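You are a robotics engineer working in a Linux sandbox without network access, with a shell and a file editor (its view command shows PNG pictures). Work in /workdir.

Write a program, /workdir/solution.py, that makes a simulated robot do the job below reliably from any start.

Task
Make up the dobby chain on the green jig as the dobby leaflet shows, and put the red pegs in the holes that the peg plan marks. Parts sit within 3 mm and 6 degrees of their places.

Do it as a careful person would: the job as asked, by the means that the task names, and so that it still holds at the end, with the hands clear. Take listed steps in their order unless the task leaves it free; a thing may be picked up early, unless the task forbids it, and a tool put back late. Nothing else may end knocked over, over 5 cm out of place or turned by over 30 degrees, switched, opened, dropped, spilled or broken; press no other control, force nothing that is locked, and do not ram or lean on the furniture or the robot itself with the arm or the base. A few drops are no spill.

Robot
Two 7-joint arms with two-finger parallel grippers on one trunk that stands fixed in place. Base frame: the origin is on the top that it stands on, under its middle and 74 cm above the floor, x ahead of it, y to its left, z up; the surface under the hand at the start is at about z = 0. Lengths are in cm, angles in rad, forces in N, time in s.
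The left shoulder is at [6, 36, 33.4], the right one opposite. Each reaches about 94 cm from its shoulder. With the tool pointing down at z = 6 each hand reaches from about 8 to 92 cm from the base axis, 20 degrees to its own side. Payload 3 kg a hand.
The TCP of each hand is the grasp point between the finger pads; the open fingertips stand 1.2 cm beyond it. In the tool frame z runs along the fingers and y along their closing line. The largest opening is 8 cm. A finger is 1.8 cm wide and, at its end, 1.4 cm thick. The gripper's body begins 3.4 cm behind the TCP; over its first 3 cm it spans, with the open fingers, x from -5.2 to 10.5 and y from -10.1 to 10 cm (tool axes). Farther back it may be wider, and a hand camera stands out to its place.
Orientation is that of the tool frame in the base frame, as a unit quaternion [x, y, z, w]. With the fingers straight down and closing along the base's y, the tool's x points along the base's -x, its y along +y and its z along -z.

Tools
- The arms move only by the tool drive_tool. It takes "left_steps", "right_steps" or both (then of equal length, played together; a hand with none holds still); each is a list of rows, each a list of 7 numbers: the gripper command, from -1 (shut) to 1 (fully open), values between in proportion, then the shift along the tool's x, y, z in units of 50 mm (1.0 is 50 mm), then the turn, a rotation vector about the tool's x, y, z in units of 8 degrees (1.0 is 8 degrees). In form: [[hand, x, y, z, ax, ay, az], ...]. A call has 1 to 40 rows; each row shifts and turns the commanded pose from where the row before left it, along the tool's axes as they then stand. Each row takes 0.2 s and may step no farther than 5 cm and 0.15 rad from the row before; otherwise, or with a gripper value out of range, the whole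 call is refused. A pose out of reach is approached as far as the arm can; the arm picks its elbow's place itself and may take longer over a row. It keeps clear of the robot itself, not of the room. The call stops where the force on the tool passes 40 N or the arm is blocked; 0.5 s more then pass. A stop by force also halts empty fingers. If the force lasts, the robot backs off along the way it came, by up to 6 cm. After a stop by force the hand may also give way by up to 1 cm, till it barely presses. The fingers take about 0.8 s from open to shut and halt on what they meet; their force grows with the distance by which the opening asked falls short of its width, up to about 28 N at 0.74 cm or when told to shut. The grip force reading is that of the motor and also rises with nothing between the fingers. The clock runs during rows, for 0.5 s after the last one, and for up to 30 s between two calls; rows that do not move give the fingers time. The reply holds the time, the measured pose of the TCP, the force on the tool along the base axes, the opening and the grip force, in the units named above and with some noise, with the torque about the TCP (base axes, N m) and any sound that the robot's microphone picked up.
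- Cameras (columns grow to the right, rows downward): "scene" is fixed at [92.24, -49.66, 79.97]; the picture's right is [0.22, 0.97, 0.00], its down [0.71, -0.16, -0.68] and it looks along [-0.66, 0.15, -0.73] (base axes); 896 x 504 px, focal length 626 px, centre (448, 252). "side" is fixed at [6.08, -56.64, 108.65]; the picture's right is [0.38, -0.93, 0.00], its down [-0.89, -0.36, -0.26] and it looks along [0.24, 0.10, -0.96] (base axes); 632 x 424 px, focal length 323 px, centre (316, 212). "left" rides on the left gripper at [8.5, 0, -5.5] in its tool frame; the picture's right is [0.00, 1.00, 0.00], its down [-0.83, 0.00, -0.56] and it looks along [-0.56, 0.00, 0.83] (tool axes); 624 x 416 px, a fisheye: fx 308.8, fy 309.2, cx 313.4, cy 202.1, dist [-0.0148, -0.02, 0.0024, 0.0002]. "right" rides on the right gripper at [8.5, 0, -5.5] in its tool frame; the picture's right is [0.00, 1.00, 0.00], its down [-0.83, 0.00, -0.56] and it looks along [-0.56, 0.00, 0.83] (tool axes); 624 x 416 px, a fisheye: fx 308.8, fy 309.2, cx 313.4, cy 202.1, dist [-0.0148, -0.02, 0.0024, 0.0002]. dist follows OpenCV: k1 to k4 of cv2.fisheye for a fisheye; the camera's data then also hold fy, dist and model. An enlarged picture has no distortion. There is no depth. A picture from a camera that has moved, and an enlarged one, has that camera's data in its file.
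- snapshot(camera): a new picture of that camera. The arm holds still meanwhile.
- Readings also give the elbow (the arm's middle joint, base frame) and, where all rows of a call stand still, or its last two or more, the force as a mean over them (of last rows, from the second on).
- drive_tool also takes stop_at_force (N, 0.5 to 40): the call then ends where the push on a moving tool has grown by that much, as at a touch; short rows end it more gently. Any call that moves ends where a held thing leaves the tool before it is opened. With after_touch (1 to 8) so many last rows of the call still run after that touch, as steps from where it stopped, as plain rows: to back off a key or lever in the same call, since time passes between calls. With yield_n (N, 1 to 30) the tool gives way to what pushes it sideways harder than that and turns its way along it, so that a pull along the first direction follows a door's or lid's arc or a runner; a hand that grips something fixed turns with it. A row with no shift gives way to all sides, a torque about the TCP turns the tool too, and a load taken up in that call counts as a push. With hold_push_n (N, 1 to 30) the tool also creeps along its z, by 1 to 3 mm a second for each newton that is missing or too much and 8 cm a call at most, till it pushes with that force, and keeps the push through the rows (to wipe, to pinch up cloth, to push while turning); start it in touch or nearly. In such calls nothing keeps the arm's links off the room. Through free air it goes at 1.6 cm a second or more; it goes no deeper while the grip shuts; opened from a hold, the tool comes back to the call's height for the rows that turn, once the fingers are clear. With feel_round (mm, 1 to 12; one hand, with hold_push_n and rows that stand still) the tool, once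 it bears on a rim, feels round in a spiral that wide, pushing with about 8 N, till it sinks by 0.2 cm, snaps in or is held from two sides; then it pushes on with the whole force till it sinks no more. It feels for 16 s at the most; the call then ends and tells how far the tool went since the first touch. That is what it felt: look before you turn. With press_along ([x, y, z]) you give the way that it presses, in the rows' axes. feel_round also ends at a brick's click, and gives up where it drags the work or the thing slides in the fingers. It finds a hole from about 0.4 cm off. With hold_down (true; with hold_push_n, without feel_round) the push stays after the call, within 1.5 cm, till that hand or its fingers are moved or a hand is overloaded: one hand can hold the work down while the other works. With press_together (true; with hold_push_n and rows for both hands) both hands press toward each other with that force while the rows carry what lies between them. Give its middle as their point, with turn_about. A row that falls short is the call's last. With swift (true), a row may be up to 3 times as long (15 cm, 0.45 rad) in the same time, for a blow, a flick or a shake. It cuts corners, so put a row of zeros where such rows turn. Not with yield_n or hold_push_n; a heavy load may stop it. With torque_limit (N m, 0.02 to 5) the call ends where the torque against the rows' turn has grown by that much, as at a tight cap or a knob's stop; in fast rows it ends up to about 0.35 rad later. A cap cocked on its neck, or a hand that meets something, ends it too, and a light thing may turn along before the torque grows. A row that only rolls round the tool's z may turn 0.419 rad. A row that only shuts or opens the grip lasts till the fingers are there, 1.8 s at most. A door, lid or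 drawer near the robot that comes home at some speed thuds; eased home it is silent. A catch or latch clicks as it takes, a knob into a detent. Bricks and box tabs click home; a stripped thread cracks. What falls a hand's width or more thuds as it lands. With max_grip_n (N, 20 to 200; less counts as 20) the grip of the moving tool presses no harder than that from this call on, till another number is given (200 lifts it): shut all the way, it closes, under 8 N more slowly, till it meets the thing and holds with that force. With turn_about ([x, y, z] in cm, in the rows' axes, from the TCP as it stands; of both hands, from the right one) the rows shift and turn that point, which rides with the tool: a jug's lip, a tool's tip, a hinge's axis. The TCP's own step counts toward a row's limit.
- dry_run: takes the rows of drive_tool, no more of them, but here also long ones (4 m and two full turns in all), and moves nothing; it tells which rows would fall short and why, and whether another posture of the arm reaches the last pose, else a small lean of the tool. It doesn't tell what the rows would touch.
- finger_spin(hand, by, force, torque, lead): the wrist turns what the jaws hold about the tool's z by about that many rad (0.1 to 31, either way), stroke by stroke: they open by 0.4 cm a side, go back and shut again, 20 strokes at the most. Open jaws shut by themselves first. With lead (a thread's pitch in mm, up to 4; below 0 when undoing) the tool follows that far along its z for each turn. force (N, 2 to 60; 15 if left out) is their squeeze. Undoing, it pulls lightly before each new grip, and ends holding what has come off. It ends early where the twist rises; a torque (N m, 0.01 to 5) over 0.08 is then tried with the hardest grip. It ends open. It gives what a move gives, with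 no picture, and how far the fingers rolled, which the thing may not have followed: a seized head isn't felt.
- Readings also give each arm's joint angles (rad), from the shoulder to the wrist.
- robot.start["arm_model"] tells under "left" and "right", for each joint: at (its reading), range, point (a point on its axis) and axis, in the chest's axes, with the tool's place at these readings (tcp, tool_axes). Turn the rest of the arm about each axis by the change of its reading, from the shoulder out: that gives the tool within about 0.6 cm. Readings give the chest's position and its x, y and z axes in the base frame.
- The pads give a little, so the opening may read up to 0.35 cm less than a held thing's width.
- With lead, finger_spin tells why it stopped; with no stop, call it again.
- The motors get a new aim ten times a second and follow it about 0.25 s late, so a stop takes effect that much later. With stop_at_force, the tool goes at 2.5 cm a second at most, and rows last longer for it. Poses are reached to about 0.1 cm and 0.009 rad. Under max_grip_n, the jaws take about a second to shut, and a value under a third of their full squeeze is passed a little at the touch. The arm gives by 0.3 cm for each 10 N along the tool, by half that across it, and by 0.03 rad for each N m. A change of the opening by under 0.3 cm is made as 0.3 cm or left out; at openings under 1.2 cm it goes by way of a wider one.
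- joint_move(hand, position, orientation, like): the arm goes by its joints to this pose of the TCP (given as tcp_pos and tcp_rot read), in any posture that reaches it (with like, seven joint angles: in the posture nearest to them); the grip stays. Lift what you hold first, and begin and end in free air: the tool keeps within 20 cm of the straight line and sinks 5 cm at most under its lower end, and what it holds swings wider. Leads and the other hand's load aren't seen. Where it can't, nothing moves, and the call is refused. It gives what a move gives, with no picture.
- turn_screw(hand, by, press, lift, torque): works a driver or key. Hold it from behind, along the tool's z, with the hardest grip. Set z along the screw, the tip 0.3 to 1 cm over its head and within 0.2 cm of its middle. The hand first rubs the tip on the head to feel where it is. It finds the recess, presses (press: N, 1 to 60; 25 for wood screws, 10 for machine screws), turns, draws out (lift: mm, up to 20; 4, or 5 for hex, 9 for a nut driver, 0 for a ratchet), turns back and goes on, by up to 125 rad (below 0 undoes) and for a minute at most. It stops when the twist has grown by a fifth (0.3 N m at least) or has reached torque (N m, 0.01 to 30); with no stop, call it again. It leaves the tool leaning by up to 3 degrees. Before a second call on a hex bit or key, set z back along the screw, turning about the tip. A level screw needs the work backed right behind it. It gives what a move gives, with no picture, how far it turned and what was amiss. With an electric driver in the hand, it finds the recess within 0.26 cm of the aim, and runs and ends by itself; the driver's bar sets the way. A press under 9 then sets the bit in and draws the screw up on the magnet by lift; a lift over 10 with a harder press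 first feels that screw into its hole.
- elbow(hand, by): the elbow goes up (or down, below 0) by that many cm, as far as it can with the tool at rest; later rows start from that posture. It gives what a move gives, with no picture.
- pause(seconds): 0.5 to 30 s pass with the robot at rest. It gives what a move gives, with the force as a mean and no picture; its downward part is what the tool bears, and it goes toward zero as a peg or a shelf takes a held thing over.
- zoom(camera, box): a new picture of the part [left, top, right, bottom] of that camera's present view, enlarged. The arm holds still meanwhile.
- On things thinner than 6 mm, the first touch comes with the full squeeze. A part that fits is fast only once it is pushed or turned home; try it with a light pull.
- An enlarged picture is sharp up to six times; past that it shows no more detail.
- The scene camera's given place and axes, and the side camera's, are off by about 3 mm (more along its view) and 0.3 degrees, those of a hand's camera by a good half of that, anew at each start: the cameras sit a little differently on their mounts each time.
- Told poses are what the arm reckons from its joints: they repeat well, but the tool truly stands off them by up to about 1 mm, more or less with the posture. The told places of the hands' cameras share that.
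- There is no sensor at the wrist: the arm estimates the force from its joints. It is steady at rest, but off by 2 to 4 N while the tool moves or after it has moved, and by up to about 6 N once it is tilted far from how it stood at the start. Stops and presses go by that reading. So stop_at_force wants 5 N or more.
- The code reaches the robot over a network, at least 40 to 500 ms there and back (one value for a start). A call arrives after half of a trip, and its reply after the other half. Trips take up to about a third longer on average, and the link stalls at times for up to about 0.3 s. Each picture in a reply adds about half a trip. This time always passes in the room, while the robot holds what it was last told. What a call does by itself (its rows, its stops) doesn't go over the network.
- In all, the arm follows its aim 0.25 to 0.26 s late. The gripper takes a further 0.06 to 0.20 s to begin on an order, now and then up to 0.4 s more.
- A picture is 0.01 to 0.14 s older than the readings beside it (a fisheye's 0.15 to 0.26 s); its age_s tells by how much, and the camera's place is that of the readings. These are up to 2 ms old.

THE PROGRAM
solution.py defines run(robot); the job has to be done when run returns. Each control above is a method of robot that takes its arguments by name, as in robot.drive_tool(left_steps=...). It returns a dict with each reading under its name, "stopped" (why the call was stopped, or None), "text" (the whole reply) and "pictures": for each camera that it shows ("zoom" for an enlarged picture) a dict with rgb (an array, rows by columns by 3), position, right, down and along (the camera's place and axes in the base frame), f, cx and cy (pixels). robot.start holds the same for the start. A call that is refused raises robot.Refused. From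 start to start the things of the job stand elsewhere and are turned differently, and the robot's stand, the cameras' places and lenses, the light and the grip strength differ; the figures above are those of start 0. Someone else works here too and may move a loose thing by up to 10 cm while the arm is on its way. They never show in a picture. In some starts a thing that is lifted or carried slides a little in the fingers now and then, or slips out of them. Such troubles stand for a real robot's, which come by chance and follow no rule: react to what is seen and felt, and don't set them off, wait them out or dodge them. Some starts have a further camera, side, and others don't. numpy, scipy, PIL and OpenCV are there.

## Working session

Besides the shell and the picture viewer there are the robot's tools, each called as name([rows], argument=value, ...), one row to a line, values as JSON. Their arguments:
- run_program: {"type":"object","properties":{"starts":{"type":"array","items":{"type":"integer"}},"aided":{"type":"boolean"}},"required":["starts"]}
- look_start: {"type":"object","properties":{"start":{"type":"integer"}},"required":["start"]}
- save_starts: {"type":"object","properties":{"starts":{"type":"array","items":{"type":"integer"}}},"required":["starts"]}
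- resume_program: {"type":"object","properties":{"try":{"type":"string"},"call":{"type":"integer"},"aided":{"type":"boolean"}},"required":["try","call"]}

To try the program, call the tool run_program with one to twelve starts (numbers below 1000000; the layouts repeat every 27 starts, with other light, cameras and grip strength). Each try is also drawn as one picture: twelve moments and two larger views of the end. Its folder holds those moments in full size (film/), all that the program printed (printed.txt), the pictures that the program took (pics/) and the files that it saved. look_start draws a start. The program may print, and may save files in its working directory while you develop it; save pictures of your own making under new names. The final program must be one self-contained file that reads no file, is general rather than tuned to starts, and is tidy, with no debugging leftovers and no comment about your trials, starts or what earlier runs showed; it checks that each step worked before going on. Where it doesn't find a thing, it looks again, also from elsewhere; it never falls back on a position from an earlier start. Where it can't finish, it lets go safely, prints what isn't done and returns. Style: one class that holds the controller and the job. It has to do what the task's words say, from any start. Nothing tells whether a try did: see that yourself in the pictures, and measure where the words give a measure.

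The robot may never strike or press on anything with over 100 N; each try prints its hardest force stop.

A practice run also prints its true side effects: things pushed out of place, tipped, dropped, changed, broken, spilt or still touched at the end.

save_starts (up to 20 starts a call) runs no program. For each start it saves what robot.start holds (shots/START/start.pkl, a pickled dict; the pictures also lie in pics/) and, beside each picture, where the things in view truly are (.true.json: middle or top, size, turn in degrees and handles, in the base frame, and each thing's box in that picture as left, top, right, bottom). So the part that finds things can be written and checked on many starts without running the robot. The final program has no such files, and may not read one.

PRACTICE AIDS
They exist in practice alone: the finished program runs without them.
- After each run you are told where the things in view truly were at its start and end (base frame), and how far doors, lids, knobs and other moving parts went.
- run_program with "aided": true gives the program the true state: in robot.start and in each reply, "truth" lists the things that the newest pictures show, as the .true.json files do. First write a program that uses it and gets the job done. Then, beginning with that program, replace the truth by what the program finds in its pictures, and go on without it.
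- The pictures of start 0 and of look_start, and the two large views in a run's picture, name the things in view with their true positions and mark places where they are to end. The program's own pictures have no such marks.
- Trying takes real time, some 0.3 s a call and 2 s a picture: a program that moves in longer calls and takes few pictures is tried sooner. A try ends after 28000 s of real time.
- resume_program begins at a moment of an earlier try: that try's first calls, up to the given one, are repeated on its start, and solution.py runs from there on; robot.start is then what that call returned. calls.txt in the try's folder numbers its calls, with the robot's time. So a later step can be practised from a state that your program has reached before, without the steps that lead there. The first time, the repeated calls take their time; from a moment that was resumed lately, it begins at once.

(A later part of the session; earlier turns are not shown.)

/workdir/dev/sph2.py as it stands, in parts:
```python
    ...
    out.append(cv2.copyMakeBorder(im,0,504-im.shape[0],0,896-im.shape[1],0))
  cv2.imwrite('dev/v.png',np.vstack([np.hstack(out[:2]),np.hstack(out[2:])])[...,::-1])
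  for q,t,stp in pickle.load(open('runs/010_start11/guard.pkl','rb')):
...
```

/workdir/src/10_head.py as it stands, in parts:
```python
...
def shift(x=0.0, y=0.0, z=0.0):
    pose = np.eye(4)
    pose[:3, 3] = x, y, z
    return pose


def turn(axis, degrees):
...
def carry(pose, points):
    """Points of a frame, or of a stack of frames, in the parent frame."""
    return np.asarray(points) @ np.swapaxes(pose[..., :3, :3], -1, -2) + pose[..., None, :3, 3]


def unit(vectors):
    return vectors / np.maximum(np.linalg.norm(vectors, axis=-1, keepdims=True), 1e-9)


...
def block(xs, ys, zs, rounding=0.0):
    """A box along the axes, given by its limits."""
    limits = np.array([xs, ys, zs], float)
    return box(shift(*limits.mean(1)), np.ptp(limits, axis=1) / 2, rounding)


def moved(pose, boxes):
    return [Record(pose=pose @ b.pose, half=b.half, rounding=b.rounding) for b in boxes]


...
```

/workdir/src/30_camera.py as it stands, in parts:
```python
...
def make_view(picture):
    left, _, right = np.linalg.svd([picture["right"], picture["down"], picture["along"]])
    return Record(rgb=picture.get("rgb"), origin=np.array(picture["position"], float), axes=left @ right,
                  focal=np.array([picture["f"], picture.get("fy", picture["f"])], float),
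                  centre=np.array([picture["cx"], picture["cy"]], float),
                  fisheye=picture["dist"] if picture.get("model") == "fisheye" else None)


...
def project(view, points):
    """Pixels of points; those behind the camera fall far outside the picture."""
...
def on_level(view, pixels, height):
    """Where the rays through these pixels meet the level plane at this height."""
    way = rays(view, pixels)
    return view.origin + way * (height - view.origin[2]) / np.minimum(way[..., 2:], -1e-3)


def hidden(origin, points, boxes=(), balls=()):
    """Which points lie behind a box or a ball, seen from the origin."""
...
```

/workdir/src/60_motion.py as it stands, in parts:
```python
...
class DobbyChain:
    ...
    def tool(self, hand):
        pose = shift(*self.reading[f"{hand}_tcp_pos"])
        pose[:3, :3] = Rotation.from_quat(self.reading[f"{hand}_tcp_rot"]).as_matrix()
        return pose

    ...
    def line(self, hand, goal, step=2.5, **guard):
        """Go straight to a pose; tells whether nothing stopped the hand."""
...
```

run_program(starts=[0,1,4,6,9,11,13,15,16,17,21,22], aided=true)

```text
start 0: the program ran to its end; ended at 54 s after 40 calls; force stops 0; side effects: none; picture: runs/013_start0/film.png
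truly, at the start (base frame, cm): dobby lag middle [30.5, -15.0, 0.9], turned 3.0 degrees; dobby lag middle [29.1, -8.2, 0.9], turned 3.0 degrees; dobby lag middle [37.7, -3.0, 0.9], turned 0.0 degrees; dobby lag middle [19.4, 4.1, 0.9], turned 10.0 degrees; brass link middle [19.9, -67.0, 1.1], turned -160.0 degrees; brass link middle [20.1, -42.8, 1.1], turned -33.0 degrees; brass link middle [46.6, -66.7, 1.1], turned 80.0 degrees; brass link middle [17.7, -51.8, 1.1], turned 53.0 degrees; brass link middle [14.9, -64.7, 1.1], turned -19.0 degrees; brass link middle [28.3, -77.2, 1.1], turned 118.0 degrees; dobby peg middle [26.5, -48.4, 1.8], turned -122.0 degrees; dobby peg middle [18.4, -32.4, 0.6], turned 94.0 degrees; dobby peg middle [43.8, -45.4, 1.8], turned 15.0 degrees; dobby peg middle [48.0, -42.0, 1.8], turned 132.0 degrees; dobby peg middle [48.1, -76.0, 1.8], turned -118.0 degrees; dobby peg middle [26.9, -82.0, 1.8], turned 27.0 degrees
truly, at the end (base frame, cm): dobby lag middle [30.5, -15.0, 0.9], turned 3.0 degrees; dobby lag middle [29.1, -8.2, 0.9], turned 3.0 degrees; dobby lag middle [37.7, -3.0, 0.9], turned 0.0 degrees; dobby lag middle [19.4, 4.1, 0.9], turned 10.0 degrees; brass link middle [19.9, -67.0, 1.1], turned -160.0 degrees; brass link middle [20.1, -42.8, 1.1], turned -33.0 degrees; brass link middle [46.6, -66.7, 1.1], turned 80.0 degrees; brass link middle [17.7, -51.8, 1.1], turned 53.0 degrees; brass link middle [14.9, -64.7, 1.1], turned -19.0 degrees; brass link middle [28.3, -77.2, 1.1], turned 118.0 degrees; dobby peg middle [26.5, -48.4, 1.8], turned -122.0 degrees; dobby peg middle [18.4, -32.4, 0.6], turned 94.0 degrees; dobby peg middle [43.8, -45.4, 1.8], turned 15.0 degrees; dobby peg middle [48.0, -42.0,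 1.8], turned 132.0 degrees; dobby peg middle [48.1, -76.0, 1.8], turned -118.0 degrees; dobby peg middle [26.9, -82.0, 1.8], turned 27.0 degrees
jig 32.5 -33.0 0.90863764

start 1: the program ran to its end; ended at 51 s after 40 calls; force stops 0; side effects: none; picture: runs/013_start1/film.png
truly, at the start (base frame, cm): dobby lag middle [28.5, 24.2, 0.9], turned 10.0 degrees; dobby lag middle [32.4, 31.6, 0.9], turned 6.0 degrees; dobby lag middle [33.5, 37.2, 0.9], turned 0.0 degrees; dobby lag middle [23.6, 43.2, 0.9], turned -175.0 degrees; brass link middle [19.8, -2.4, 0.6], turned 32.0 degrees; brass link middle [27.0, -37.1, 1.1], turned -58.0 degrees; brass link middle [30.9, -32.5, 1.1], turned -94.0 degrees; brass link middle [31.5, -7.4, 0.6], turned 29.0 degrees; brass link middle [50.9, -24.3, 1.1], turned -41.0 degrees; brass link middle [51.0, -4.8, 1.1], turned 179.0 degrees; dobby peg middle [41.7, -7.8, 0.6], turned -4.0 degrees; dobby peg middle [44.3, 1.0, 1.8], turned -56.0 degrees; dobby peg middle [15.1, 6.9, 1.8], turned 131.0 degrees; dobby peg middle [8.4, -8.8, 1.8], turned 136.0 degrees; dobby peg middle [16.4, -5.6, 1.8], turned 104.0 degrees; dobby peg middle [47.1, 4.7, 1.8], turned -4.0 degrees
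truly, at the end (base frame, cm): dobby lag middle [28.5, 24.2, 0.9], turned 10.0 degrees; dobby lag middle [32.4, 31.6, 0.9], turned 6.0 degrees; dobby lag middle [33.5, 37.2, 0.9], turned 0.0 degrees; dobby lag middle [23.6, 43.2, 0.9], turned -175.0 degrees; brass link middle [19.8, -2.4, 0.6], turned 32.0 degrees; brass link middle [27.0, -37.1, 1.1], turned -58.0 degrees; brass link middle [30.9, -32.5, 1.1], turned -94.0 degrees; brass link middle [31.5, -7.4, 0.6], turned 29.0 degrees; brass link middle [50.9, -24.3, 1.1], turned -41.0 degrees; brass link middle [51.0, -4.8, 1.1], turned 179.0 degrees; dobby peg middle [41.7, -7.8, 0.6], turned -4.0 degrees; dobby peg middle [44.3, 1.0, 1.8], turned -56.0 degrees; dobby peg middle [15.1, 6.9, 1.8], turned 131.0 degrees; dobby peg middle [8.4, -8.8, 1.8], turned 136.0 degrees; dobby peg middle [16.4, -5.6, 1.8], turned 104.0 degrees; dobby peg middle [47.1, 4.7, 1.8], turned -4.0 degrees
jig 33.0 7.0 0.8608897

start 4: the program ran to its end; ended at 44 s after 40 calls; force stops 0; side effects: none; picture: runs/013_start4/film.png
truly, at the start (base frame, cm): dobby lag middle [47.2, -34.9, 0.9], turned 98.0 degrees; dobby lag middle [39.8, -12.3, 0.9], turned 23.0 degrees; dobby lag middle [33.5, -2.8, 0.9], turned 0.0 degrees; dobby lag middle [10.9, -11.2, 0.9], turned 177.0 degrees; brass link middle [24.9, -76.5, 1.1], turned -173.0 degrees; brass link middle [13.8, -54.1, 1.1], turned 86.0 degrees; brass link middle [37.0, -75.6, 1.1], turned -114.0 degrees; brass link middle [18.6, -44.6, 1.1], turned -154.0 degrees; brass link middle [46.5, -74.0, 1.1], turned 137.0 degrees; brass link middle [37.1, -49.0, 1.1], turned 92.0 degrees; dobby peg middle [13.7, -66.4, 1.8], turned 50.0 degrees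; dobby peg middle [25.4, -48.7, 1.8], turned -92.0 degrees; dobby peg middle [17.0, -22.9, 1.8], turned 76.0 degrees; dobby peg middle [20.5, -24.2, 1.8], turned -105.0 degrees; dobby peg middle [46.4, -62.7, 1.8], turned -48.0 degrees; dobby peg middle [30.5, -73.9, 1.8], turned -123.0 degrees
truly, at the end (base frame, cm): dobby lag middle [47.2, -34.9, 0.9], turned 98.0 degrees; dobby lag middle [39.8, -12.3, 0.9], turned 23.0 degrees; dobby lag middle [33.5, -2.8, 0.9], turned 0.0 degrees; dobby lag middle [10.9, -11.2, 0.9], turned 177.0 degrees; brass link middle [24.9, -76.5, 1.1], turned -173.0 degrees; brass link middle [13.8, -54.1, 1.1], turned 86.0 degrees; brass link middle [37.0, -75.6, 1.1], turned -114.0 degrees; brass link middle [18.6, -44.6, 1.1], turned -154.0 degrees; brass link middle [46.5, -74.0, 1.1], turned 137.0 degrees; brass link middle [37.1, -49.0, 1.1], turned 92.0 degrees; dobby peg middle [13.7, -66.4, 1.8], turned 50.0 degrees; dobby peg middle [25.4, -48.7, 1.8], turned -92.0 degrees; dobby peg middle [17.0, -22.9, 1.8], turned 76.0 degrees; dobby peg middle [20.5, -24.2, 1.8], turned -105.0 degrees; dobby peg middle [46.4, -62.7, 1.8], turned -48.0 degrees; dobby peg middle [30.5, -73.9, 1.8], turned -123.0 degrees
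jig 32.5 -33.0 0.9193628

start 6: the program ran to its end; ended at 52 s after 41 calls; force stops 0; side effects: none; picture: runs/013_start6/film.png
truly, at the start (base frame, cm): dobby lag middle [37.1, 24.9, 0.9], turned 8.0 degrees; dobby lag middle [31.9, 31.9, 0.9], turned -1.0 degrees; dobby lag middle [30.7, 38.5, 0.9], turned -3.0 degrees; dobby lag middle [39.9, 44.4, 0.9], turned 4.0 degrees; brass link middle [39.3, -7.7, 0.6], turned -52.0 degrees; brass link middle [35.3, -21.3, 1.1], turned 80.0 degrees; brass link middle [41.1, -33.3, 1.1], turned -92.0 degrees; brass link middle [15.8, 3.0, 1.1], turned 40.0 degrees; brass link middle [31.0, -39.2, 1.1], turned 26.0 degrees; brass link middle [44.9, -0.2, 1.1], turned 160.0 degrees; dobby peg middle [43.7, -6.5, 1.8], turned -9.0 degrees; dobby peg middle [49.7, -24.7, 1.8], turned 64.0 degrees; dobby peg middle [34.3, -7.1, 2.1], turned -144.0 degrees; dobby peg middle [23.6, -34.7, 1.8], turned -10.0 degrees; dobby peg middle [35.0, -38.8, 1.8], turned -58.0 degrees; dobby peg middle [16.9, -6.2, 1.8], turned -141.0 degrees
truly, at the end (base frame, cm): dobby lag middle [37.1, 24.9, 0.9], turned 8.0 degrees; dobby lag middle [31.9, 31.9, 0.9], turned -1.0 degrees; dobby lag middle [30.7, 38.5, 0.9], turned -3.0 degrees; dobby lag middle [39.9, 44.4, 0.9], turned 4.0 degrees; brass link middle [39.3, -7.7, 0.6], turned -52.0 degrees; brass link middle [35.3, -21.3, 1.1], turned 80.0 degrees; brass link middle [41.1, -33.3, 1.1], turned -92.0 degrees; brass link middle [15.8, 3.0, 1.1], turned 40.0 degrees; brass link middle [31.0, -39.2, 1.1], turned 26.0 degrees; brass link middle [44.9, -0.2, 1.1], turned 160.0 degrees; dobby peg middle [43.7, -6.5, 1.8], turned -9.0 degrees;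 dobby peg middle [49.7, -24.7, 1.8], turned 64.0 degrees; dobby peg middle [34.3, -7.1, 2.1], turned -144.0 degrees; dobby peg middle [23.6, -34.7, 1.8], turned -10.0 degrees; dobby peg middle [35.0, -38.8, 1.8], turned -58.0 degrees; dobby peg middle [16.9, -6.2, 1.8], turned -141.0 degrees
jig 32.5 6.5 0.87440926

start 9: the program ran to its end; ended at 56 s after 40 calls; force stops 0; side effects: none; picture: runs/013_start9/film.png
truly, at the start (base frame, cm): dobby lag middle [22.8, -16.3, 0.9], turned 20.0 degrees; dobby lag middle [37.6, -7.2, 0.9], turned 0.0 degrees; dobby lag middle [33.5, -2.8, 0.9], turned 0.0 degrees; dobby lag middle [31.6, 5.4, 0.9], turned 2.0 degrees; brass link middle [46.1, -40.4, 1.1], turned -19.0 degrees; brass link middle [49.8, -68.8, 1.1], turned -9.0 degrees; brass link middle [31.8, -75.3, 1.1], turned 7.0 degrees; brass link middle [33.5, -49.4, 1.1], turned 54.0 degrees; brass link middle [23.7, -59.6, 1.1], turned 88.0 degrees; brass link middle [44.7, -46.7, 1.1], turned 127.0 degrees; dobby peg middle [13.6, -53.4, 1.8], turned 3.0 degrees; dobby peg middle [13.9, -49.1, 1.8], turned -36.0 degrees; dobby peg middle [35.4, -79.9, 1.8], turned -42.0 degrees; dobby peg middle [28.5, -46.2, 1.8], turned -23.0 degrees; dobby peg middle [49.8, -43.8, 1.8], turned 6.0 degrees; dobby peg middle [25.9, -76.1, 1.8], turned 128.0 degrees
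truly, at the end (base frame, cm): dobby lag middle [22.8, -16.3, 0.9], turned 20.0 degrees; dobby lag middle [37.6, -7.2, 0.9], turned 0.0 degrees; dobby lag middle [33.5, -2.8, 0.9], turned 0.0 degrees; dobby lag middle [31.6, 5.4, 0.9], turned 2.0 degrees; brass link middle [46.1, -40.4, 1.1], turned -19.0 degrees; brass link middle [49.8, -68.8, 1.1], turned -9.0 degrees; brass link middle [31.8, -75.3, 1.1], turned 7.0 degrees; brass link middle [33.5, -49.4, 1.1], turned 54.0 degrees; brass link middle [23.7, -59.6, 1.1], turned 88.0 degrees; brass link middle [44.7, -46.7, 1.1], turned 127.0 degrees; dobby peg middle [13.6, -53.4, 1.8], turned 3.0 degrees; dobby peg middle [13.9, -49.1, 1.8], turned -36.0 degrees; dobby peg middle [35.4, -79.9, 1.8], turned -42.0 degrees; dobby peg middle [28.5, -46.2, 1.8], turned -23.0 degrees; dobby peg middle [49.8, -43.8, 1.8], turned 6.0 degrees; dobby peg middle [25.9, -76.1, 1.8], turned 128.0 degrees
jig 32.5 -33.0 0.9181832

start 11: the program ran to its end; ended at 54 s after 39 calls; force stops 0; side effects: none; picture: runs/013_start11/film.png
truly, at the start (base frame, cm): dobby lag middle [35.8, -23.7, 0.9], turned 5.0 degrees; dobby lag middle [34.1, -18.1, 0.9], turned 2.0 degrees; dobby lag middle [36.9, -12.5, 0.9], turned -2.0 degrees; dobby lag middle [34.2, -6.3, 0.9], turned -177.0 degrees; brass link middle [23.8, -57.2, 1.1], turned -100.0 degrees; brass link middle [45.1, -52.6, 0.6], turned -36.0 degrees; brass link middle [19.9, -56.1, 1.1], turned -97.0 degrees; brass link middle [36.8, -90.9, 1.1], turned -95.0 degrees; brass link middle [12.2, -71.5, 1.1], turned 164.0 degrees; brass link middle [14.5, -80.2, 1.1], turned 102.0 degrees; dobby peg middle [15.0, -49.6, 1.8], turned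 158.0 degrees; dobby peg middle [37.1, -57.0, 1.8], turned -93.0 degrees; dobby peg middle [18.8, -31.9, 0.6], turned 87.0 degrees; dobby peg middle [16.7, -59.9, 1.8], turned -165.0 degrees; dobby peg middle [15.6, -65.3, 1.8], turned -179.0 degrees; dobby peg middle [35.8, -70.6, 1.8], turned 171.0 degrees
truly, at the end (base frame, cm): dobby lag middle [35.8, -23.7, 0.9], turned 5.0 degrees; dobby lag middle [34.1, -18.1, 0.9], turned 2.0 degrees; dobby lag middle [36.9, -12.5, 0.9], turned -2.0 degrees; dobby lag middle [34.2, -6.3, 0.9], turned -177.0 degrees; brass link middle [23.8, -57.2, 1.1], turned -100.0 degrees; brass link middle [45.1, -52.6, 0.6], turned -36.0 degrees; brass link middle [19.9, -56.1, 1.1], turned -97.0 degrees; brass link middle [36.8, -90.9, 1.1], turned -95.0 degrees; brass link middle [12.2, -71.5, 1.1], turned 164.0 degrees; brass link middle [14.5, -80.2, 1.1], turned 102.0 degrees; dobby peg middle [15.0, -49.6, 1.8], turned 158.0 degrees; dobby peg middle [37.1, -57.0, 1.8], turned -93.0 degrees; dobby peg middle [18.8, -31.9, 0.6], turned 87.0 degrees; dobby peg middle [16.7, -59.9, 1.8], turned -165.0 degrees; dobby peg middle [15.6, -65.3, 1.8], turned -179.0 degrees; dobby peg middle [35.8, -70.6, 1.8], turned 171.0 degrees
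jig 32.5 -43.5 0.87831146

start 13: the program ran to its end; ended at 72 s after 41 calls; force stops 0; side effects: none; picture: runs/013_start13/film.png
truly, at the start (base frame, cm): dobby lag middle [20.6, 25.0, 0.9], turned 17.0 degrees; dobby lag middle [46.6, 10.0, 0.9], turned -102.0 degrees; dobby lag middle [28.1, 36.3, 0.9], turned -11.0 degrees; dobby lag middle [31.1, 45.9, 0.9], turned 4.0 degrees; brass link middle [15.0, -26.1, 1.1], turned -139.0 degrees; brass link middle [35.9, -21.2, 1.1], turned -70.0 degrees; brass link middle [11.4, -19.5, 1.1], turned 114.0 degrees; brass link middle [48.9, -6.7, 1.1], turned -40.0 degrees; brass link middle [9.2, -14.0, 1.1], turned -91.0 degrees; brass link middle [46.7, -21.3, 1.1], turned 72.0 degrees; dobby peg middle [24.2, -34.5, 1.8], turned -142.0 degrees; dobby peg middle [15.3, -10.9, 1.8], turned -55.0 degrees; dobby peg middle [32.9, -33.7, 1.8], turned 117.0 degrees; dobby peg middle [16.5, 2.2, 1.8], turned -34.0 degrees; dobby peg middle [25.9, -6.3, 1.8], turned -6.0 degrees; dobby peg middle [20.0, 16.5, 1.8], turned -6.0 degrees
truly, at the end (base frame, cm): dobby lag middle [20.6, 25.0, 0.9], turned 17.0 degrees; dobby lag middle [46.6, 10.0, 0.9], turned -102.0 degrees; dobby lag middle [28.1, 36.3, 0.9], turned -11.0 degrees; dobby lag middle [31.1, 45.9, 0.9], turned 4.0 degrees; brass link middle [15.0, -26.1, 1.1], turned -139.0 degrees; brass link middle [35.9, -21.2, 1.1], turned -70.0 degrees; brass link middle [11.4, -19.5, 1.1], turned 114.0 degrees; brass link middle [48.9, -6.7, 1.1], turned -40.0 degrees; brass link middle [9.2, -14.0, 1.1], turned -91.0 degrees; brass link middle [46.7, -21.3, 1.1], turned 72.0 degrees; dobby peg middle [24.2, -34.5, 1.8], turned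 -142.0 degrees; dobby peg middle [15.3, -10.9, 1.8], turned -55.0 degrees; dobby peg middle [32.9, -33.7, 1.8], turned 117.0 degrees; dobby peg middle [16.5, 2.2, 1.8], turned -34.0 degrees; dobby peg middle [25.9, -6.3, 1.8], turned -6.0 degrees; dobby peg middle [20.0, 16.5, 1.8], turned -6.0 degrees
jig 32.5 7.0 0.89715576

start 15: the program ran to its end; ended at 57 s after 41 calls; force stops 0; side effects: none; picture: runs/013_start15/film.png
truly, at the start (base frame, cm): dobby lag middle [16.3, 19.8, 0.9], turned 30.0 degrees; dobby lag middle [39.3, 24.4, 0.9], turned -14.0 degrees; dobby lag middle [33.0, 32.7, 0.9], turned -8.0 degrees; dobby lag middle [38.6, 45.0, 0.9], turned -172.0 degrees; brass link middle [35.3, -32.9, 0.6], turned -160.0 degrees; brass link middle [8.7, -8.2, 1.1], turned 2.0 degrees; brass link middle [30.1, -37.2, 1.1], turned -136.0 degrees; brass link middle [31.8, -7.5, 0.9], turned -17.0 degrees; brass link middle [16.2, -5.5, 1.1], turned 83.0 degrees; brass link middle [51.0, -20.6, 1.1], turned -137.0 degrees; dobby peg middle [40.0, -37.5, 1.8], turned -145.0 degrees; dobby peg middle [18.1, 9.6, 1.8], turned 39.0 degrees; dobby peg middle [21.1, 5.4, 1.8], turned -60.0 degrees; dobby peg middle [48.5, -7.4, 1.8], turned 155.0 degrees; dobby peg middle [44.5, 17.3, 1.8], turned 154.0 degrees; dobby peg middle [51.7, -1.4, 1.8], turned -162.0 degrees
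truly, at the end (base frame, cm): dobby lag middle [16.3, 19.8, 0.9], turned 30.0 degrees; dobby lag middle [39.3, 24.4, 0.9], turned -14.0 degrees; dobby lag middle [33.0, 32.7, 0.9], turned -8.0 degrees; dobby lag middle [38.6, 45.0, 0.9], turned -172.0 degrees; brass link middle [35.3, -32.9, 0.6], turned -160.0 degrees; brass link middle [8.7, -8.2, 1.1], turned 2.0 degrees; brass link middle [30.1, -37.2, 1.1], turned -136.0 degrees; brass link middle [31.8, -7.5, 0.9], turned -17.0 degrees; brass link middle [16.2, -5.5, 1.1], turned 83.0 degrees; brass link middle [51.0, -20.6, 1.1], turned -137.0 degrees; dobby peg middle [40.0, -37.5, 1.8], turned -145.0 degrees; dobby peg middle [18.1, 9.6, 1.8], turned 39.0 degrees; dobby peg middle [21.1, 5.4, 1.8], turned -60.0 degrees; dobby peg middle [48.5, -7.4, 1.8], turned 155.0 degrees; dobby peg middle [44.5, 17.3, 1.8], turned 154.0 degrees; dobby peg middle [51.7, -1.4, 1.8], turned -162.0 degrees
jig 32.5 6.5 0.895997

start 16: the program ran to its end; ended at 54 s after 40 calls; force stops 0; side effects: none; picture: runs/013_start16/film.png
truly, at the start (base frame, cm): dobby lag middle [23.4, -17.2, 0.9], turned 22.0 degrees; dobby lag middle [32.9, -7.4, 0.9], turned 3.0 degrees; dobby lag middle [30.6, -2.3, 0.9], turned -1.0 degrees; dobby lag middle [39.3, 3.0, 0.9], turned 6.0 degrees; brass link middle [13.2, -63.7, 1.1], turned -27.0 degrees; brass link middle [27.3, -71.9, 1.1], turned 86.0 degrees; brass link middle [31.7, -77.4, 1.1], turned 159.0 degrees; brass link middle [37.6, -81.5, 1.1], turned 41.0 degrees; brass link middle [48.6, -77.3, 1.1], turned -115.0 degrees; brass link middle [4.3, -60.0, 1.1], turned 104.0 degrees; dobby peg middle [12.6, -72.6, 1.8], turned -48.0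 degrees; dobby peg middle [4.7, -53.7, 1.8], turned 26.0 degrees; dobby peg middle [37.7, -47.9, 1.8], turned -164.0 degrees; dobby peg middle [46.6, -37.8, 1.8], turned 51.0 degrees; dobby peg middle [49.0, -42.9, 1.8], turned -159.0 degrees; dobby peg middle [18.7, -49.0, 1.8], turned 93.0 degrees
truly, at the end (base frame, cm): dobby lag middle [23.4, -17.2, 0.9], turned 22.0 degrees; dobby lag middle [32.9, -7.4, 0.9], turned 3.0 degrees; dobby lag middle [30.6, -2.3, 0.9], turned -1.0 degrees; dobby lag middle [39.3, 3.0, 0.9], turned 6.0 degrees; brass link middle [13.2, -63.7, 1.1], turned -27.0 degrees; brass link middle [27.3, -71.9, 1.1], turned 86.0 degrees; brass link middle [31.7, -77.4, 1.1], turned 159.0 degrees; brass link middle [37.6, -81.5, 1.1], turned 41.0 degrees; brass link middle [48.6, -77.3, 1.1], turned -115.0 degrees; brass link middle [4.3, -60.0, 1.1], turned 104.0 degrees; dobby peg middle [12.6, -72.6, 1.8], turned -48.0 degrees; dobby peg middle [4.7, -53.7, 1.8], turned 26.0 degrees; dobby peg middle [37.7, -47.9, 1.8], turned -164.0 degrees; dobby peg middle [46.6, -37.8, 1.8], turned 51.0 degrees; dobby peg middle [49.0, -42.9, 1.8], turned -159.0 degrees; dobby peg middle [18.7, -49.0, 1.8], turned 93.0 degrees
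jig 32.5 -33.0 0.9268292

start 17: the program ran to its end; ended at 57 s after 43 calls; force stops 0; side effects: none; picture: runs/013_start17/film.png
truly, at the start (base frame, cm): dobby lag middle [28.2, 12.8, 0.9], turned 6.0 degrees; dobby lag middle [38.1, 20.0, 0.9], turned -174.0 degrees; dobby lag middle [38.3, 26.6, 0.9], turned 1.0 degrees; dobby lag middle [31.3, 35.7, 0.9], turned 0.0 degrees; brass link middle [12.0, -14.8, 1.1], turned -39.0 degrees; brass link middle [26.7, -45.3, 1.1], turned -152.0 degrees; brass link middle [38.4, -42.1, 0.6], turned -47.0 degrees; brass link middle [43.8, -46.2, 1.1], turned 179.0 degrees; brass link middle [41.1, -16.7, 1.1], turned -96.0 degrees; brass link middle [50.6, -48.1, 1.1], turned -72.0 degrees; dobby peg middle [45.0, 7.2, 1.8], turned -156.0 degrees; dobby peg middle [44.6, -4.6, 1.8], turned -170.0 degrees; dobby peg middle [13.2, -0.6, 1.8], turned -129.0 degrees; dobby peg middle [20.7, -1.5, 1.8], turned 42.0 degrees; dobby peg middle [43.7, -10.2, 1.8], turned 159.0 degrees; dobby peg middle [20.3, -18.9, 1.8], turned -177.0 degrees
truly, at the end (base frame, cm): dobby lag middle [28.2, 12.8, 0.9], turned 6.0 degrees; dobby lag middle [38.1, 20.0, 0.9], turned -174.0 degrees; dobby lag middle [38.3, 26.6, 0.9], turned 1.0 degrees; dobby lag middle [31.3, 35.7, 0.9], turned 0.0 degrees; brass link middle [12.0, -14.8, 1.1], turned -39.0 degrees; brass link middle [26.7, -45.3, 1.1], turned -152.0 degrees; brass link middle [38.4, -42.1, 0.6], turned -47.0 degrees; brass link middle [43.8, -46.2, 1.1], turned 179.0 degrees; brass link middle [41.1, -16.7, 1.1], turned -96.0 degrees; brass link middle [50.6, -48.1, 1.1], turned -72.0 degrees; dobby peg middle [45.0, 7.2, 1.8], turned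 -156.0 degrees; dobby peg middle [44.6, -4.6, 1.8], turned -170.0 degrees; dobby peg middle [13.2, -0.6, 1.8], turned -129.0 degrees; dobby peg middle [20.7, -1.5, 1.8], turned 42.0 degrees; dobby peg middle [43.7, -10.2, 1.8], turned 159.0 degrees; dobby peg middle [20.3, -18.9, 1.8], turned -177.0 degrees
jig 33.0 -3.0 0.8790603

start 21: the program ran to its end; ended at 54 s after 41 calls; force stops 0; side effects: none; picture: runs/013_start21/film.png
truly, at the start (base frame, cm): dobby lag middle [17.2, 22.4, 0.9], turned 1.0 degrees; dobby lag middle [40.0, 30.7, 0.9], turned 1.0 degrees; dobby lag middle [33.7, 37.3, 0.9], turned 6.0 degrees; dobby lag middle [30.3, 43.8, 0.9], turned 6.0 degrees; brass link middle [44.0, -35.4, 1.1], turned 9.0 degrees; brass link middle [28.6, -38.0, 1.1], turned -149.0 degrees; brass link middle [9.2, -7.9, 1.1], turned -56.0 degrees; brass link middle [28.4, -8.9, 1.1], turned 73.0 degrees; brass link middle [44.4, -7.1, 1.1], turned -66.0 degrees; brass link middle [40.8, -26.9, 2.0], turned -87.0 degrees; dobby peg middle [6.0, -3.9, 1.8], turned 9.0 degrees; dobby peg middle [21.2, 15.5, 1.8], turned -41.0 degrees; dobby peg middle [49.6, 14.6, 1.8], turned 88.0 degrees; dobby peg middle [20.8, -32.0, 1.8], turned -118.0 degrees; dobby peg middle [24.0, -6.3, 1.8], turned -68.0 degrees; dobby peg middle [31.5, -33.1, 1.8], turned -1.0 degrees
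truly, at the end (base frame, cm): dobby lag middle [17.2, 22.4, 0.9], turned 1.0 degrees; dobby lag middle [40.0, 30.7, 0.9], turned 1.0 degrees; dobby lag middle [33.7, 37.3, 0.9], turned 6.0 degrees; dobby lag middle [30.3, 43.8, 0.9], turned 6.0 degrees; brass link middle [44.0, -35.4, 1.1], turned 9.0 degrees; brass link middle [28.6, -38.0, 1.1], turned -149.0 degrees; brass link middle [9.2, -7.9, 1.1], turned -56.0 degrees; brass link middle [28.4, -8.9, 1.1], turned 73.0 degrees; brass link middle [44.4, -7.1, 1.1], turned -66.0 degrees; brass link middle [40.8, -26.9, 2.0], turned -87.0 degrees; dobby peg middle [6.0, -3.9, 1.8], turned 9.0 degrees; dobby peg middle [21.2, 15.5, 1.8], turned -41.0 degrees; dobby peg middle [49.6, 14.6, 1.8], turned 88.0 degrees; dobby peg middle [20.8, -32.0, 1.8], turned -118.0 degrees; dobby peg middle [24.0, -6.3, 1.8], turned -68.0 degrees; dobby peg middle [31.5, -33.1, 1.8], turned -1.0 degrees
jig 32.5 7.0 0.9209184

start 22: the program ran to its end; ended at 59 s after 41 calls; force stops 0; side effects: none; picture: runs/013_start22/film.png
truly, at the start (base frame, cm): dobby lag middle [14.2, 17.9, 0.9], turned 49.0 degrees; dobby lag middle [40.2, 29.4, 0.9], turned 10.0 degrees; dobby lag middle [27.4, 37.6, 0.9], turned 0.0 degrees; dobby lag middle [35.5, 44.3, 0.9], turned -2.0 degrees; brass link middle [9.7, -0.7, 1.1], turned -33.0 degrees; brass link middle [11.8, -10.8, 1.1], turned -31.0 degrees; brass link middle [45.1, -32.5, 1.1], turned 11.0 degrees; brass link middle [28.9, -37.9, 1.1], turned -129.0 degrees; brass link middle [16.8, -7.2, 1.1], turned -10.0 degrees; brass link middle [46.2, -22.5, 1.1], turned 138.0 degrees; dobby peg middle [27.9, -8.3, 1.8], turned -116.0 degrees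; dobby peg middle [14.0, 3.1, 1.8], turned -176.0 degrees; dobby peg middle [14.2, -0.1, 1.8], turned 31.0 degrees; dobby peg middle [47.4, -0.2, 1.8], turned 135.0 degrees; dobby peg middle [50.3, -3.6, 1.8], turned 16.0 degrees; dobby peg middle [19.4, -31.5, 1.8], turned 131.0 degrees
truly, at the end (base frame, cm): dobby lag middle [14.2, 17.9, 0.9], turned 49.0 degrees; dobby lag middle [40.2, 29.4, 0.9], turned 10.0 degrees; dobby lag middle [27.4, 37.6, 0.9], turned 0.0 degrees; dobby lag middle [35.5, 44.3, 0.9], turned -2.0 degrees; brass link middle [9.7, -0.7, 1.1], turned -33.0 degrees; brass link middle [11.8, -10.8, 1.1], turned -31.0 degrees; brass link middle [45.1, -32.5, 1.1], turned 11.0 degrees; brass link middle [28.9, -37.9, 1.1], turned -129.0 degrees; brass link middle [16.8, -7.2, 1.1], turned -10.0 degrees; brass link middle [46.2, -22.5, 1.1], turned 138.0 degrees; dobby peg middle [27.9, -8.3, 1.8], turned -116.0 degrees; dobby peg middle [14.0, 3.1, 1.8], turned -176.0 degrees; dobby peg middle [14.2, -0.1, 1.8], turned 31.0 degrees; dobby peg middle [47.4, -0.2, 1.8], turned 135.0 degrees; dobby peg middle [50.3, -3.6, 1.8], turned 16.0 degrees; dobby peg middle [19.4, -31.5, 1.8], turned 131.0 degrees
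jig 33.0 7.0 0.85165805
```

```bash
cd /workdir; cat > dev/data.py <<'EOF'
import sys,pickle,time,glob,os
exec(''.join(open(f).read() for f in sorted(glob.glob('/workdir/src/[1-5]*.py'))))
np.set_printoptions(precision=2,suppress=True,linewidth=170)
def load(s):
    f=sorted(glob.glob(f'/workdir/runs/01[3-5]_start{s}/log.pkl'))[-1]
    L=pickle.load(open(f,'rb')); V=[]; truth={}
    for l in L:
        p=dict(l['pic']); p['rgb']=cv2.imdecode(p['rgb'],1); v=make_view(p); v.tag=l['tag']; v.hand=l['hand']; r=l['reading']; v.reading=r
        v.tool=shift(*r[v.hand+'_tcp_pos']); v.tool[:3,:3]=Rotation.from_quat(r[v.hand+'_tcp_rot']).as_matrix()
        V.append(v)
        for t in r.get('truth',[]): truth[(t['name'],tuple(t['centre']))]=t
    return V,list(truth.values())
STARTS=sorted({int(f.split('start')[1].split('/')[0]) for f in glob.glob('/workdir/runs/01[3-5]_start*/log.pkl')})
def save(name,ims,cols,sc=1):
    h=max(x.shape[0] for x in ims); w=max(x.shape[1] for x in ims); rows=-(-len(ims)//cols)
    M=np.zeros((rows*h,cols*w,3),np.uint8)
    for i,x in enumerate(ims):
        if x.ndim==2: x=np.dstack([x]*3)
        M[i//cols*h:i//cols*h+x.shape[0],i%cols*w:i%cols*w+x.shape[1]]=x
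    if sc!=1: M=cv2.resize(M,None,fx=sc,fy=sc,interpolation=cv2.INTER_AREA if sc<1 else cv2.INTER_CUBIC)
    cv2.imwrite(name,M[...,::-1])
EOF
cat > dev/o2.py <<'EOF'
exec(open('/workdir/dev/data.py').read())
ims=[];pl=[]
for s in STARTS:
    V,T=load(s); j=on_level(V[1],V[1].centre,1.8)
    X,Y=np.meshgrid(np.arange(68,-4,-.22),np.arange(j[1]+68,j[1]-72,-.22),indexing='ij'); P=np.stack([X,Y,X*0],-1)
    best=np.full(X.shape,-1.); out=np.zeros(X.shape+(3,),np.uint8)
    for v in V:
        if v.tag not in('survey','jig'): continue
        uv=project(v,P).astype(np.float32); im=cv2.remap(v.rgb,uv[...,0],uv[...,1],cv2.INTER_LINEAR)
        fb=moved(v.tool,[block((-1.1,1.1),(3.8,6.8),(-3.4,1.3)),block((-1.1,1.1),(-6.8,-3.8),(-3.4,1.3)),block((-2.2,2.2),(-11,11),(-12,-3.3))])
        w=-unit(P-v.origin)[...,2]*~hidden(v.origin,P,fb)*(uv[...,1]>0)*(uv[...,1]<415)*(np.hypot(uv[...,0]-312,uv[...,1]-208)<305)
        out[w>best]=im[w>best]; best=np.maximum(best,w)
    cv2.putText(out,str(s),(5,25),0,0.9,(255,255,0),2); ims.append(out)
    pl.append([v for v in V if v.tag=='plan'][0].rgb[::-1,::-1])
save('dev/v.png',ims,3); save('dev/v2.png',pl,4,0.7)
EOF
python3 dev/o2.py
```

```text
(no output)
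```

View /workdir/dev/v.png

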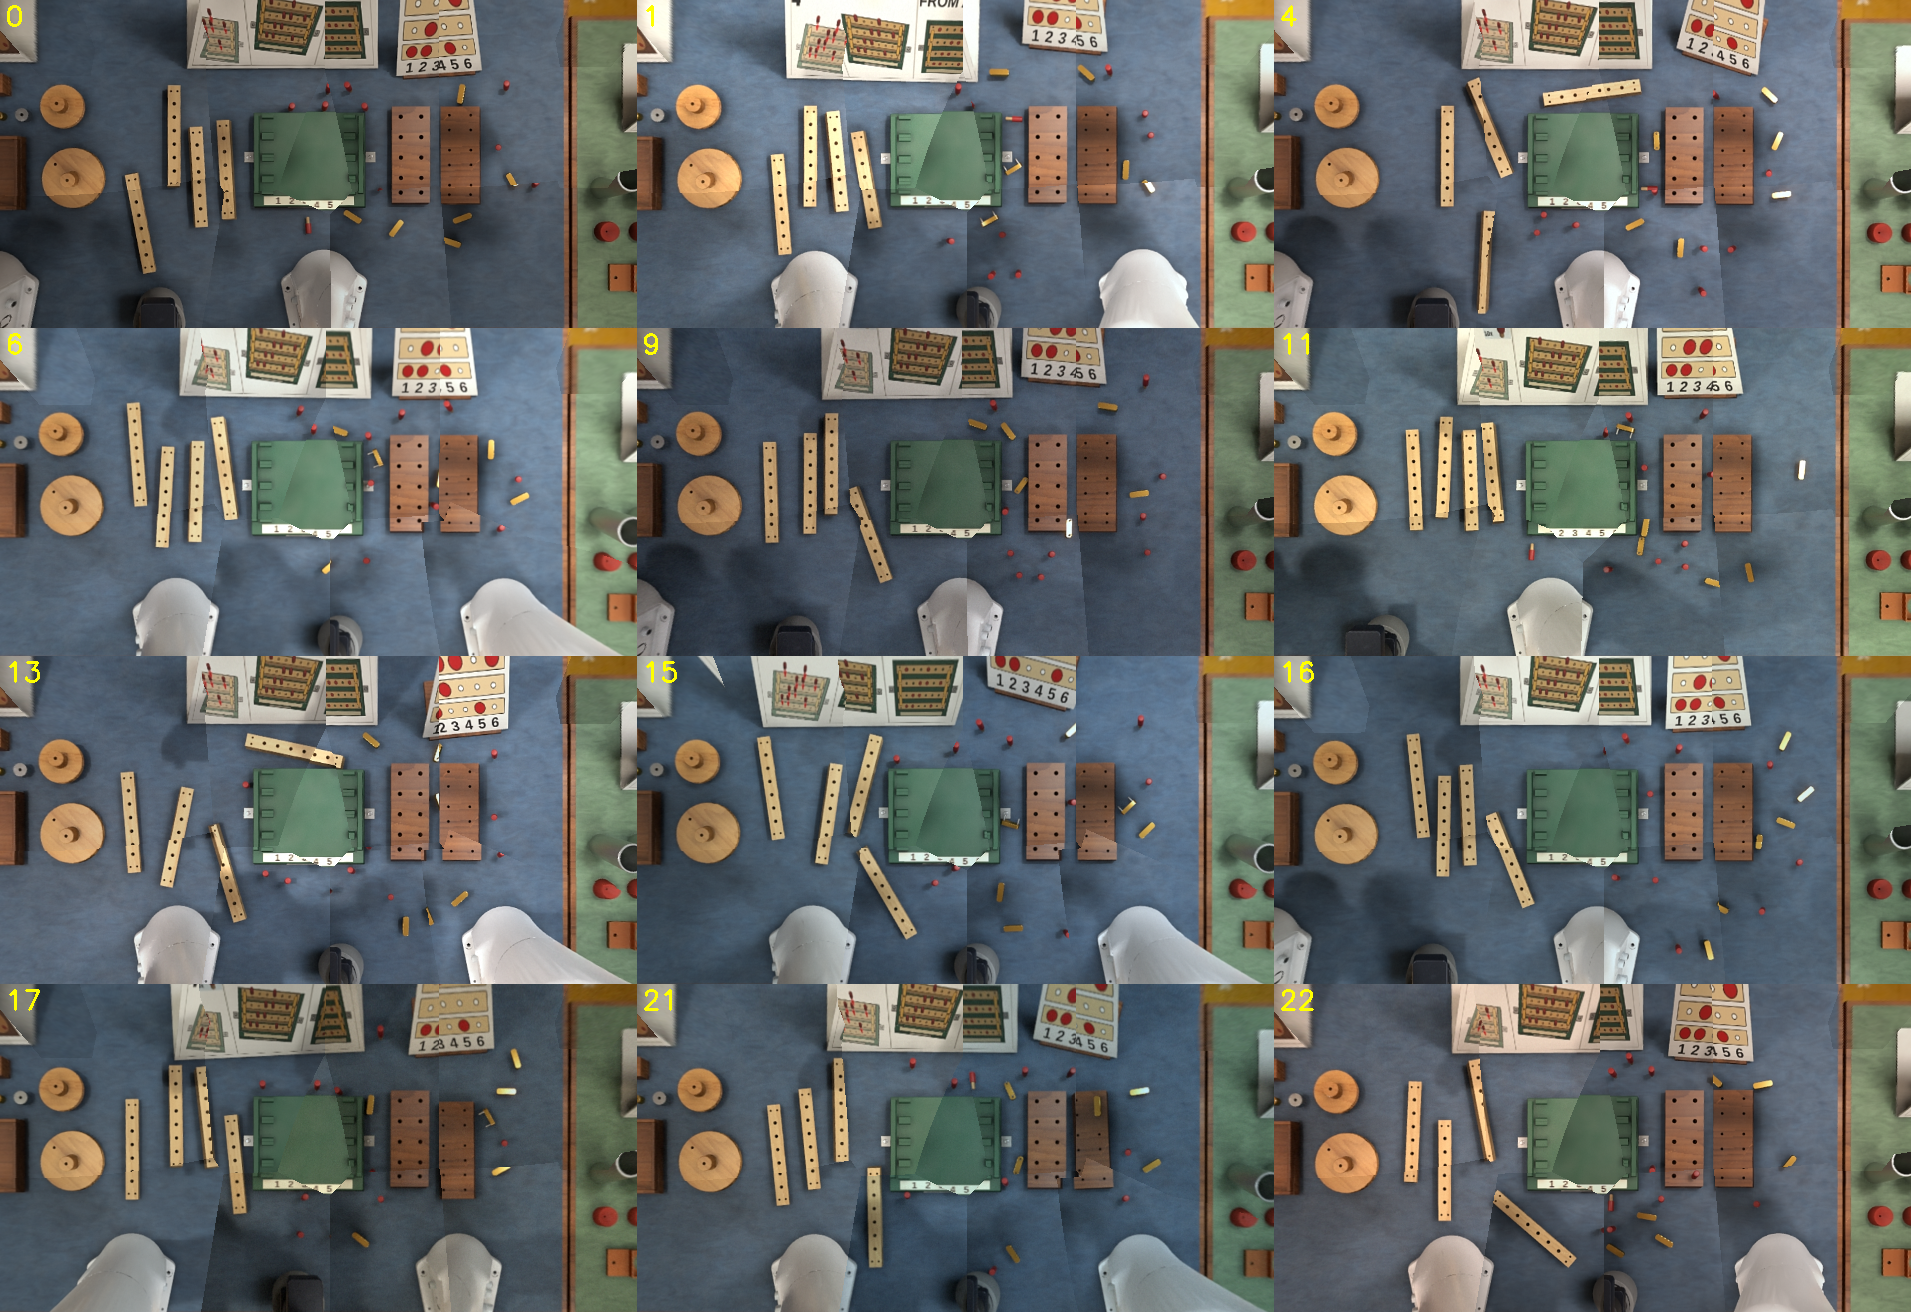

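View /workdir/dev/v2.png

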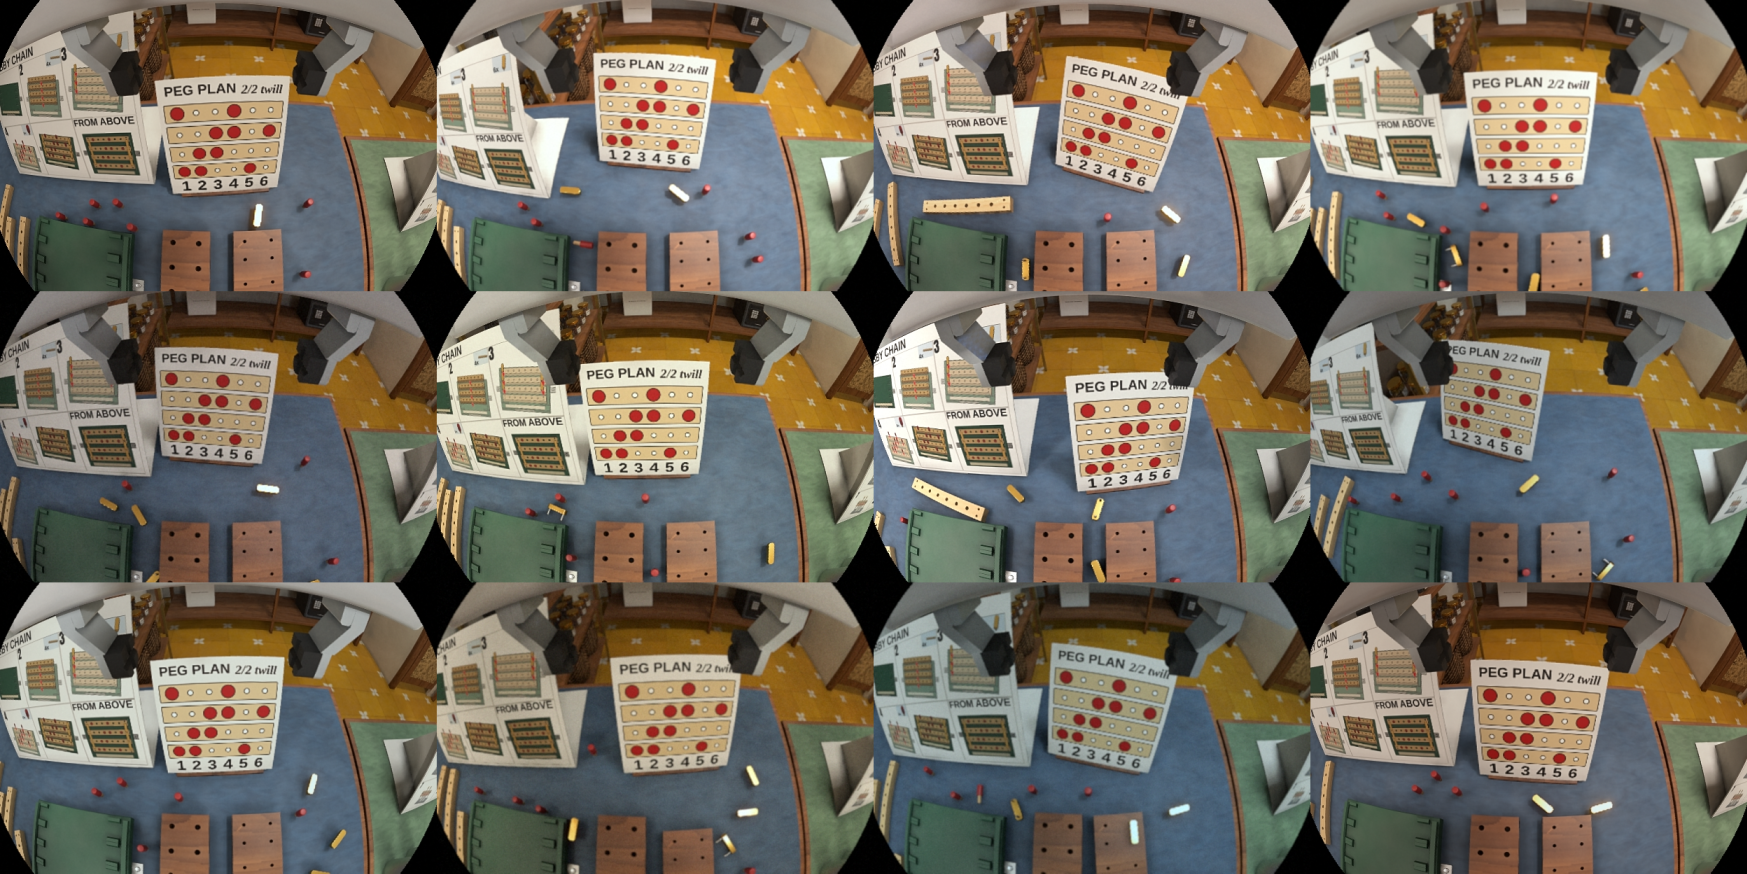

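```bash
cd /workdir; cat > dev/o3.py <<'EOF'
exec(open('/workdir/dev/data.py').read())
seen=set()
for s in STARTS:
    V,T=load(s)
    for t in T:
        if t['name'] not in seen or t['tilt'] not in (0,90,180): print(s,t); seen.add(t['name'])
def ortho(v,P): 
    uv=project(v,P).astype(np.float32); return cv2.remap(v.rgb,uv[...,0],uv[...,1],cv2.INTER_CUBIC)
ims=[]
# finger inner faces
for s in (0,1,6,11):
    V,T=load(s); W=[v for v in V if v.hand=='right' and v.fisheye is not None]
    v=W[1]; v.rgb=np.max([w.rgb for w in W],0)
    X,Z=np.meshgrid(np.arange(-2,3,.012),np.arange(-2,2,.012),indexing='xy')
    for side in (-1,1):
        im=ortho(v,carry(v.tool,np.stack([X,X*0+side*4,Z],-1)))
        im=(255*(im/255.)**.6).astype(np.uint8)
        for a in (-0.9,0.9): cv2.line(im,(int((a+2)/.012),0),(int((a+2)/.012),400),(255,0,0))
        for a in (-0.6,1.2): cv2.line(im,(0,int((a+2)/.012)),(450,int((a+2)/.012)),(255,0,0))
        ims.append(im)
save('dev/v.png',ims,4)
# cards: planes at trial leans
V,T=load(6); ims=[]
for lean in (20,25,30):
  for tag in ('plan','high'):
    v=[v for v in V if v.tag==tag][0]
    U,Wd=np.meshgrid(np.arange(38,-34,-.12),np.arange(36,-2,-.12),indexing='xy')
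    im=ortho(v,carry(shift(52.8,0,0)@turn('y',lean),np.stack([U*0,U,Wd],-1)))
    for a in range(-30,40,10): cv2.line(im,(int((38-a)/.12),0),(int((38-a)/.12),400),(0,255,255))
    for a in range(0,36,10): cv2.line(im,(0,int((36-a)/.12)),(700,int((36-a)/.12)),(0,255,255))
    ims.append(im)
save('dev/v2.png',ims,2,1.4)
EOF
python3 dev/o3.py
```

```text
0 {'name': 'dobby lag', 'centre': [30.5, -15.0, 0.9], 'size': [21.6, 2.6, 1.8], 'yaw': 3.0, 'tilt': 0, 'foot_top_z': [0.0, 1.8]}
0 {'name': 'brass link', 'centre': [19.9, -67.0, 1.1], 'size': [1.2, 4.0, 2.2], 'yaw': -160.0, 'tilt': 0, 'foot_top_z': [0.0, 2.2]}
0 {'name': 'dobby peg', 'centre': [26.5, -48.4, 1.8], 'size': [1.2, 1.2, 3.6], 'yaw': -122.0, 'tilt': 0, 'foot_top_z': [0.0, 3.6]}
15 {'name': 'brass link', 'centre': [31.8, -7.5, 0.9], 'size': [1.2, 4.0, 2.2], 'yaw': -17.0, 'tilt': 108, 'foot_top_z': [0.0, 1.8]}
```

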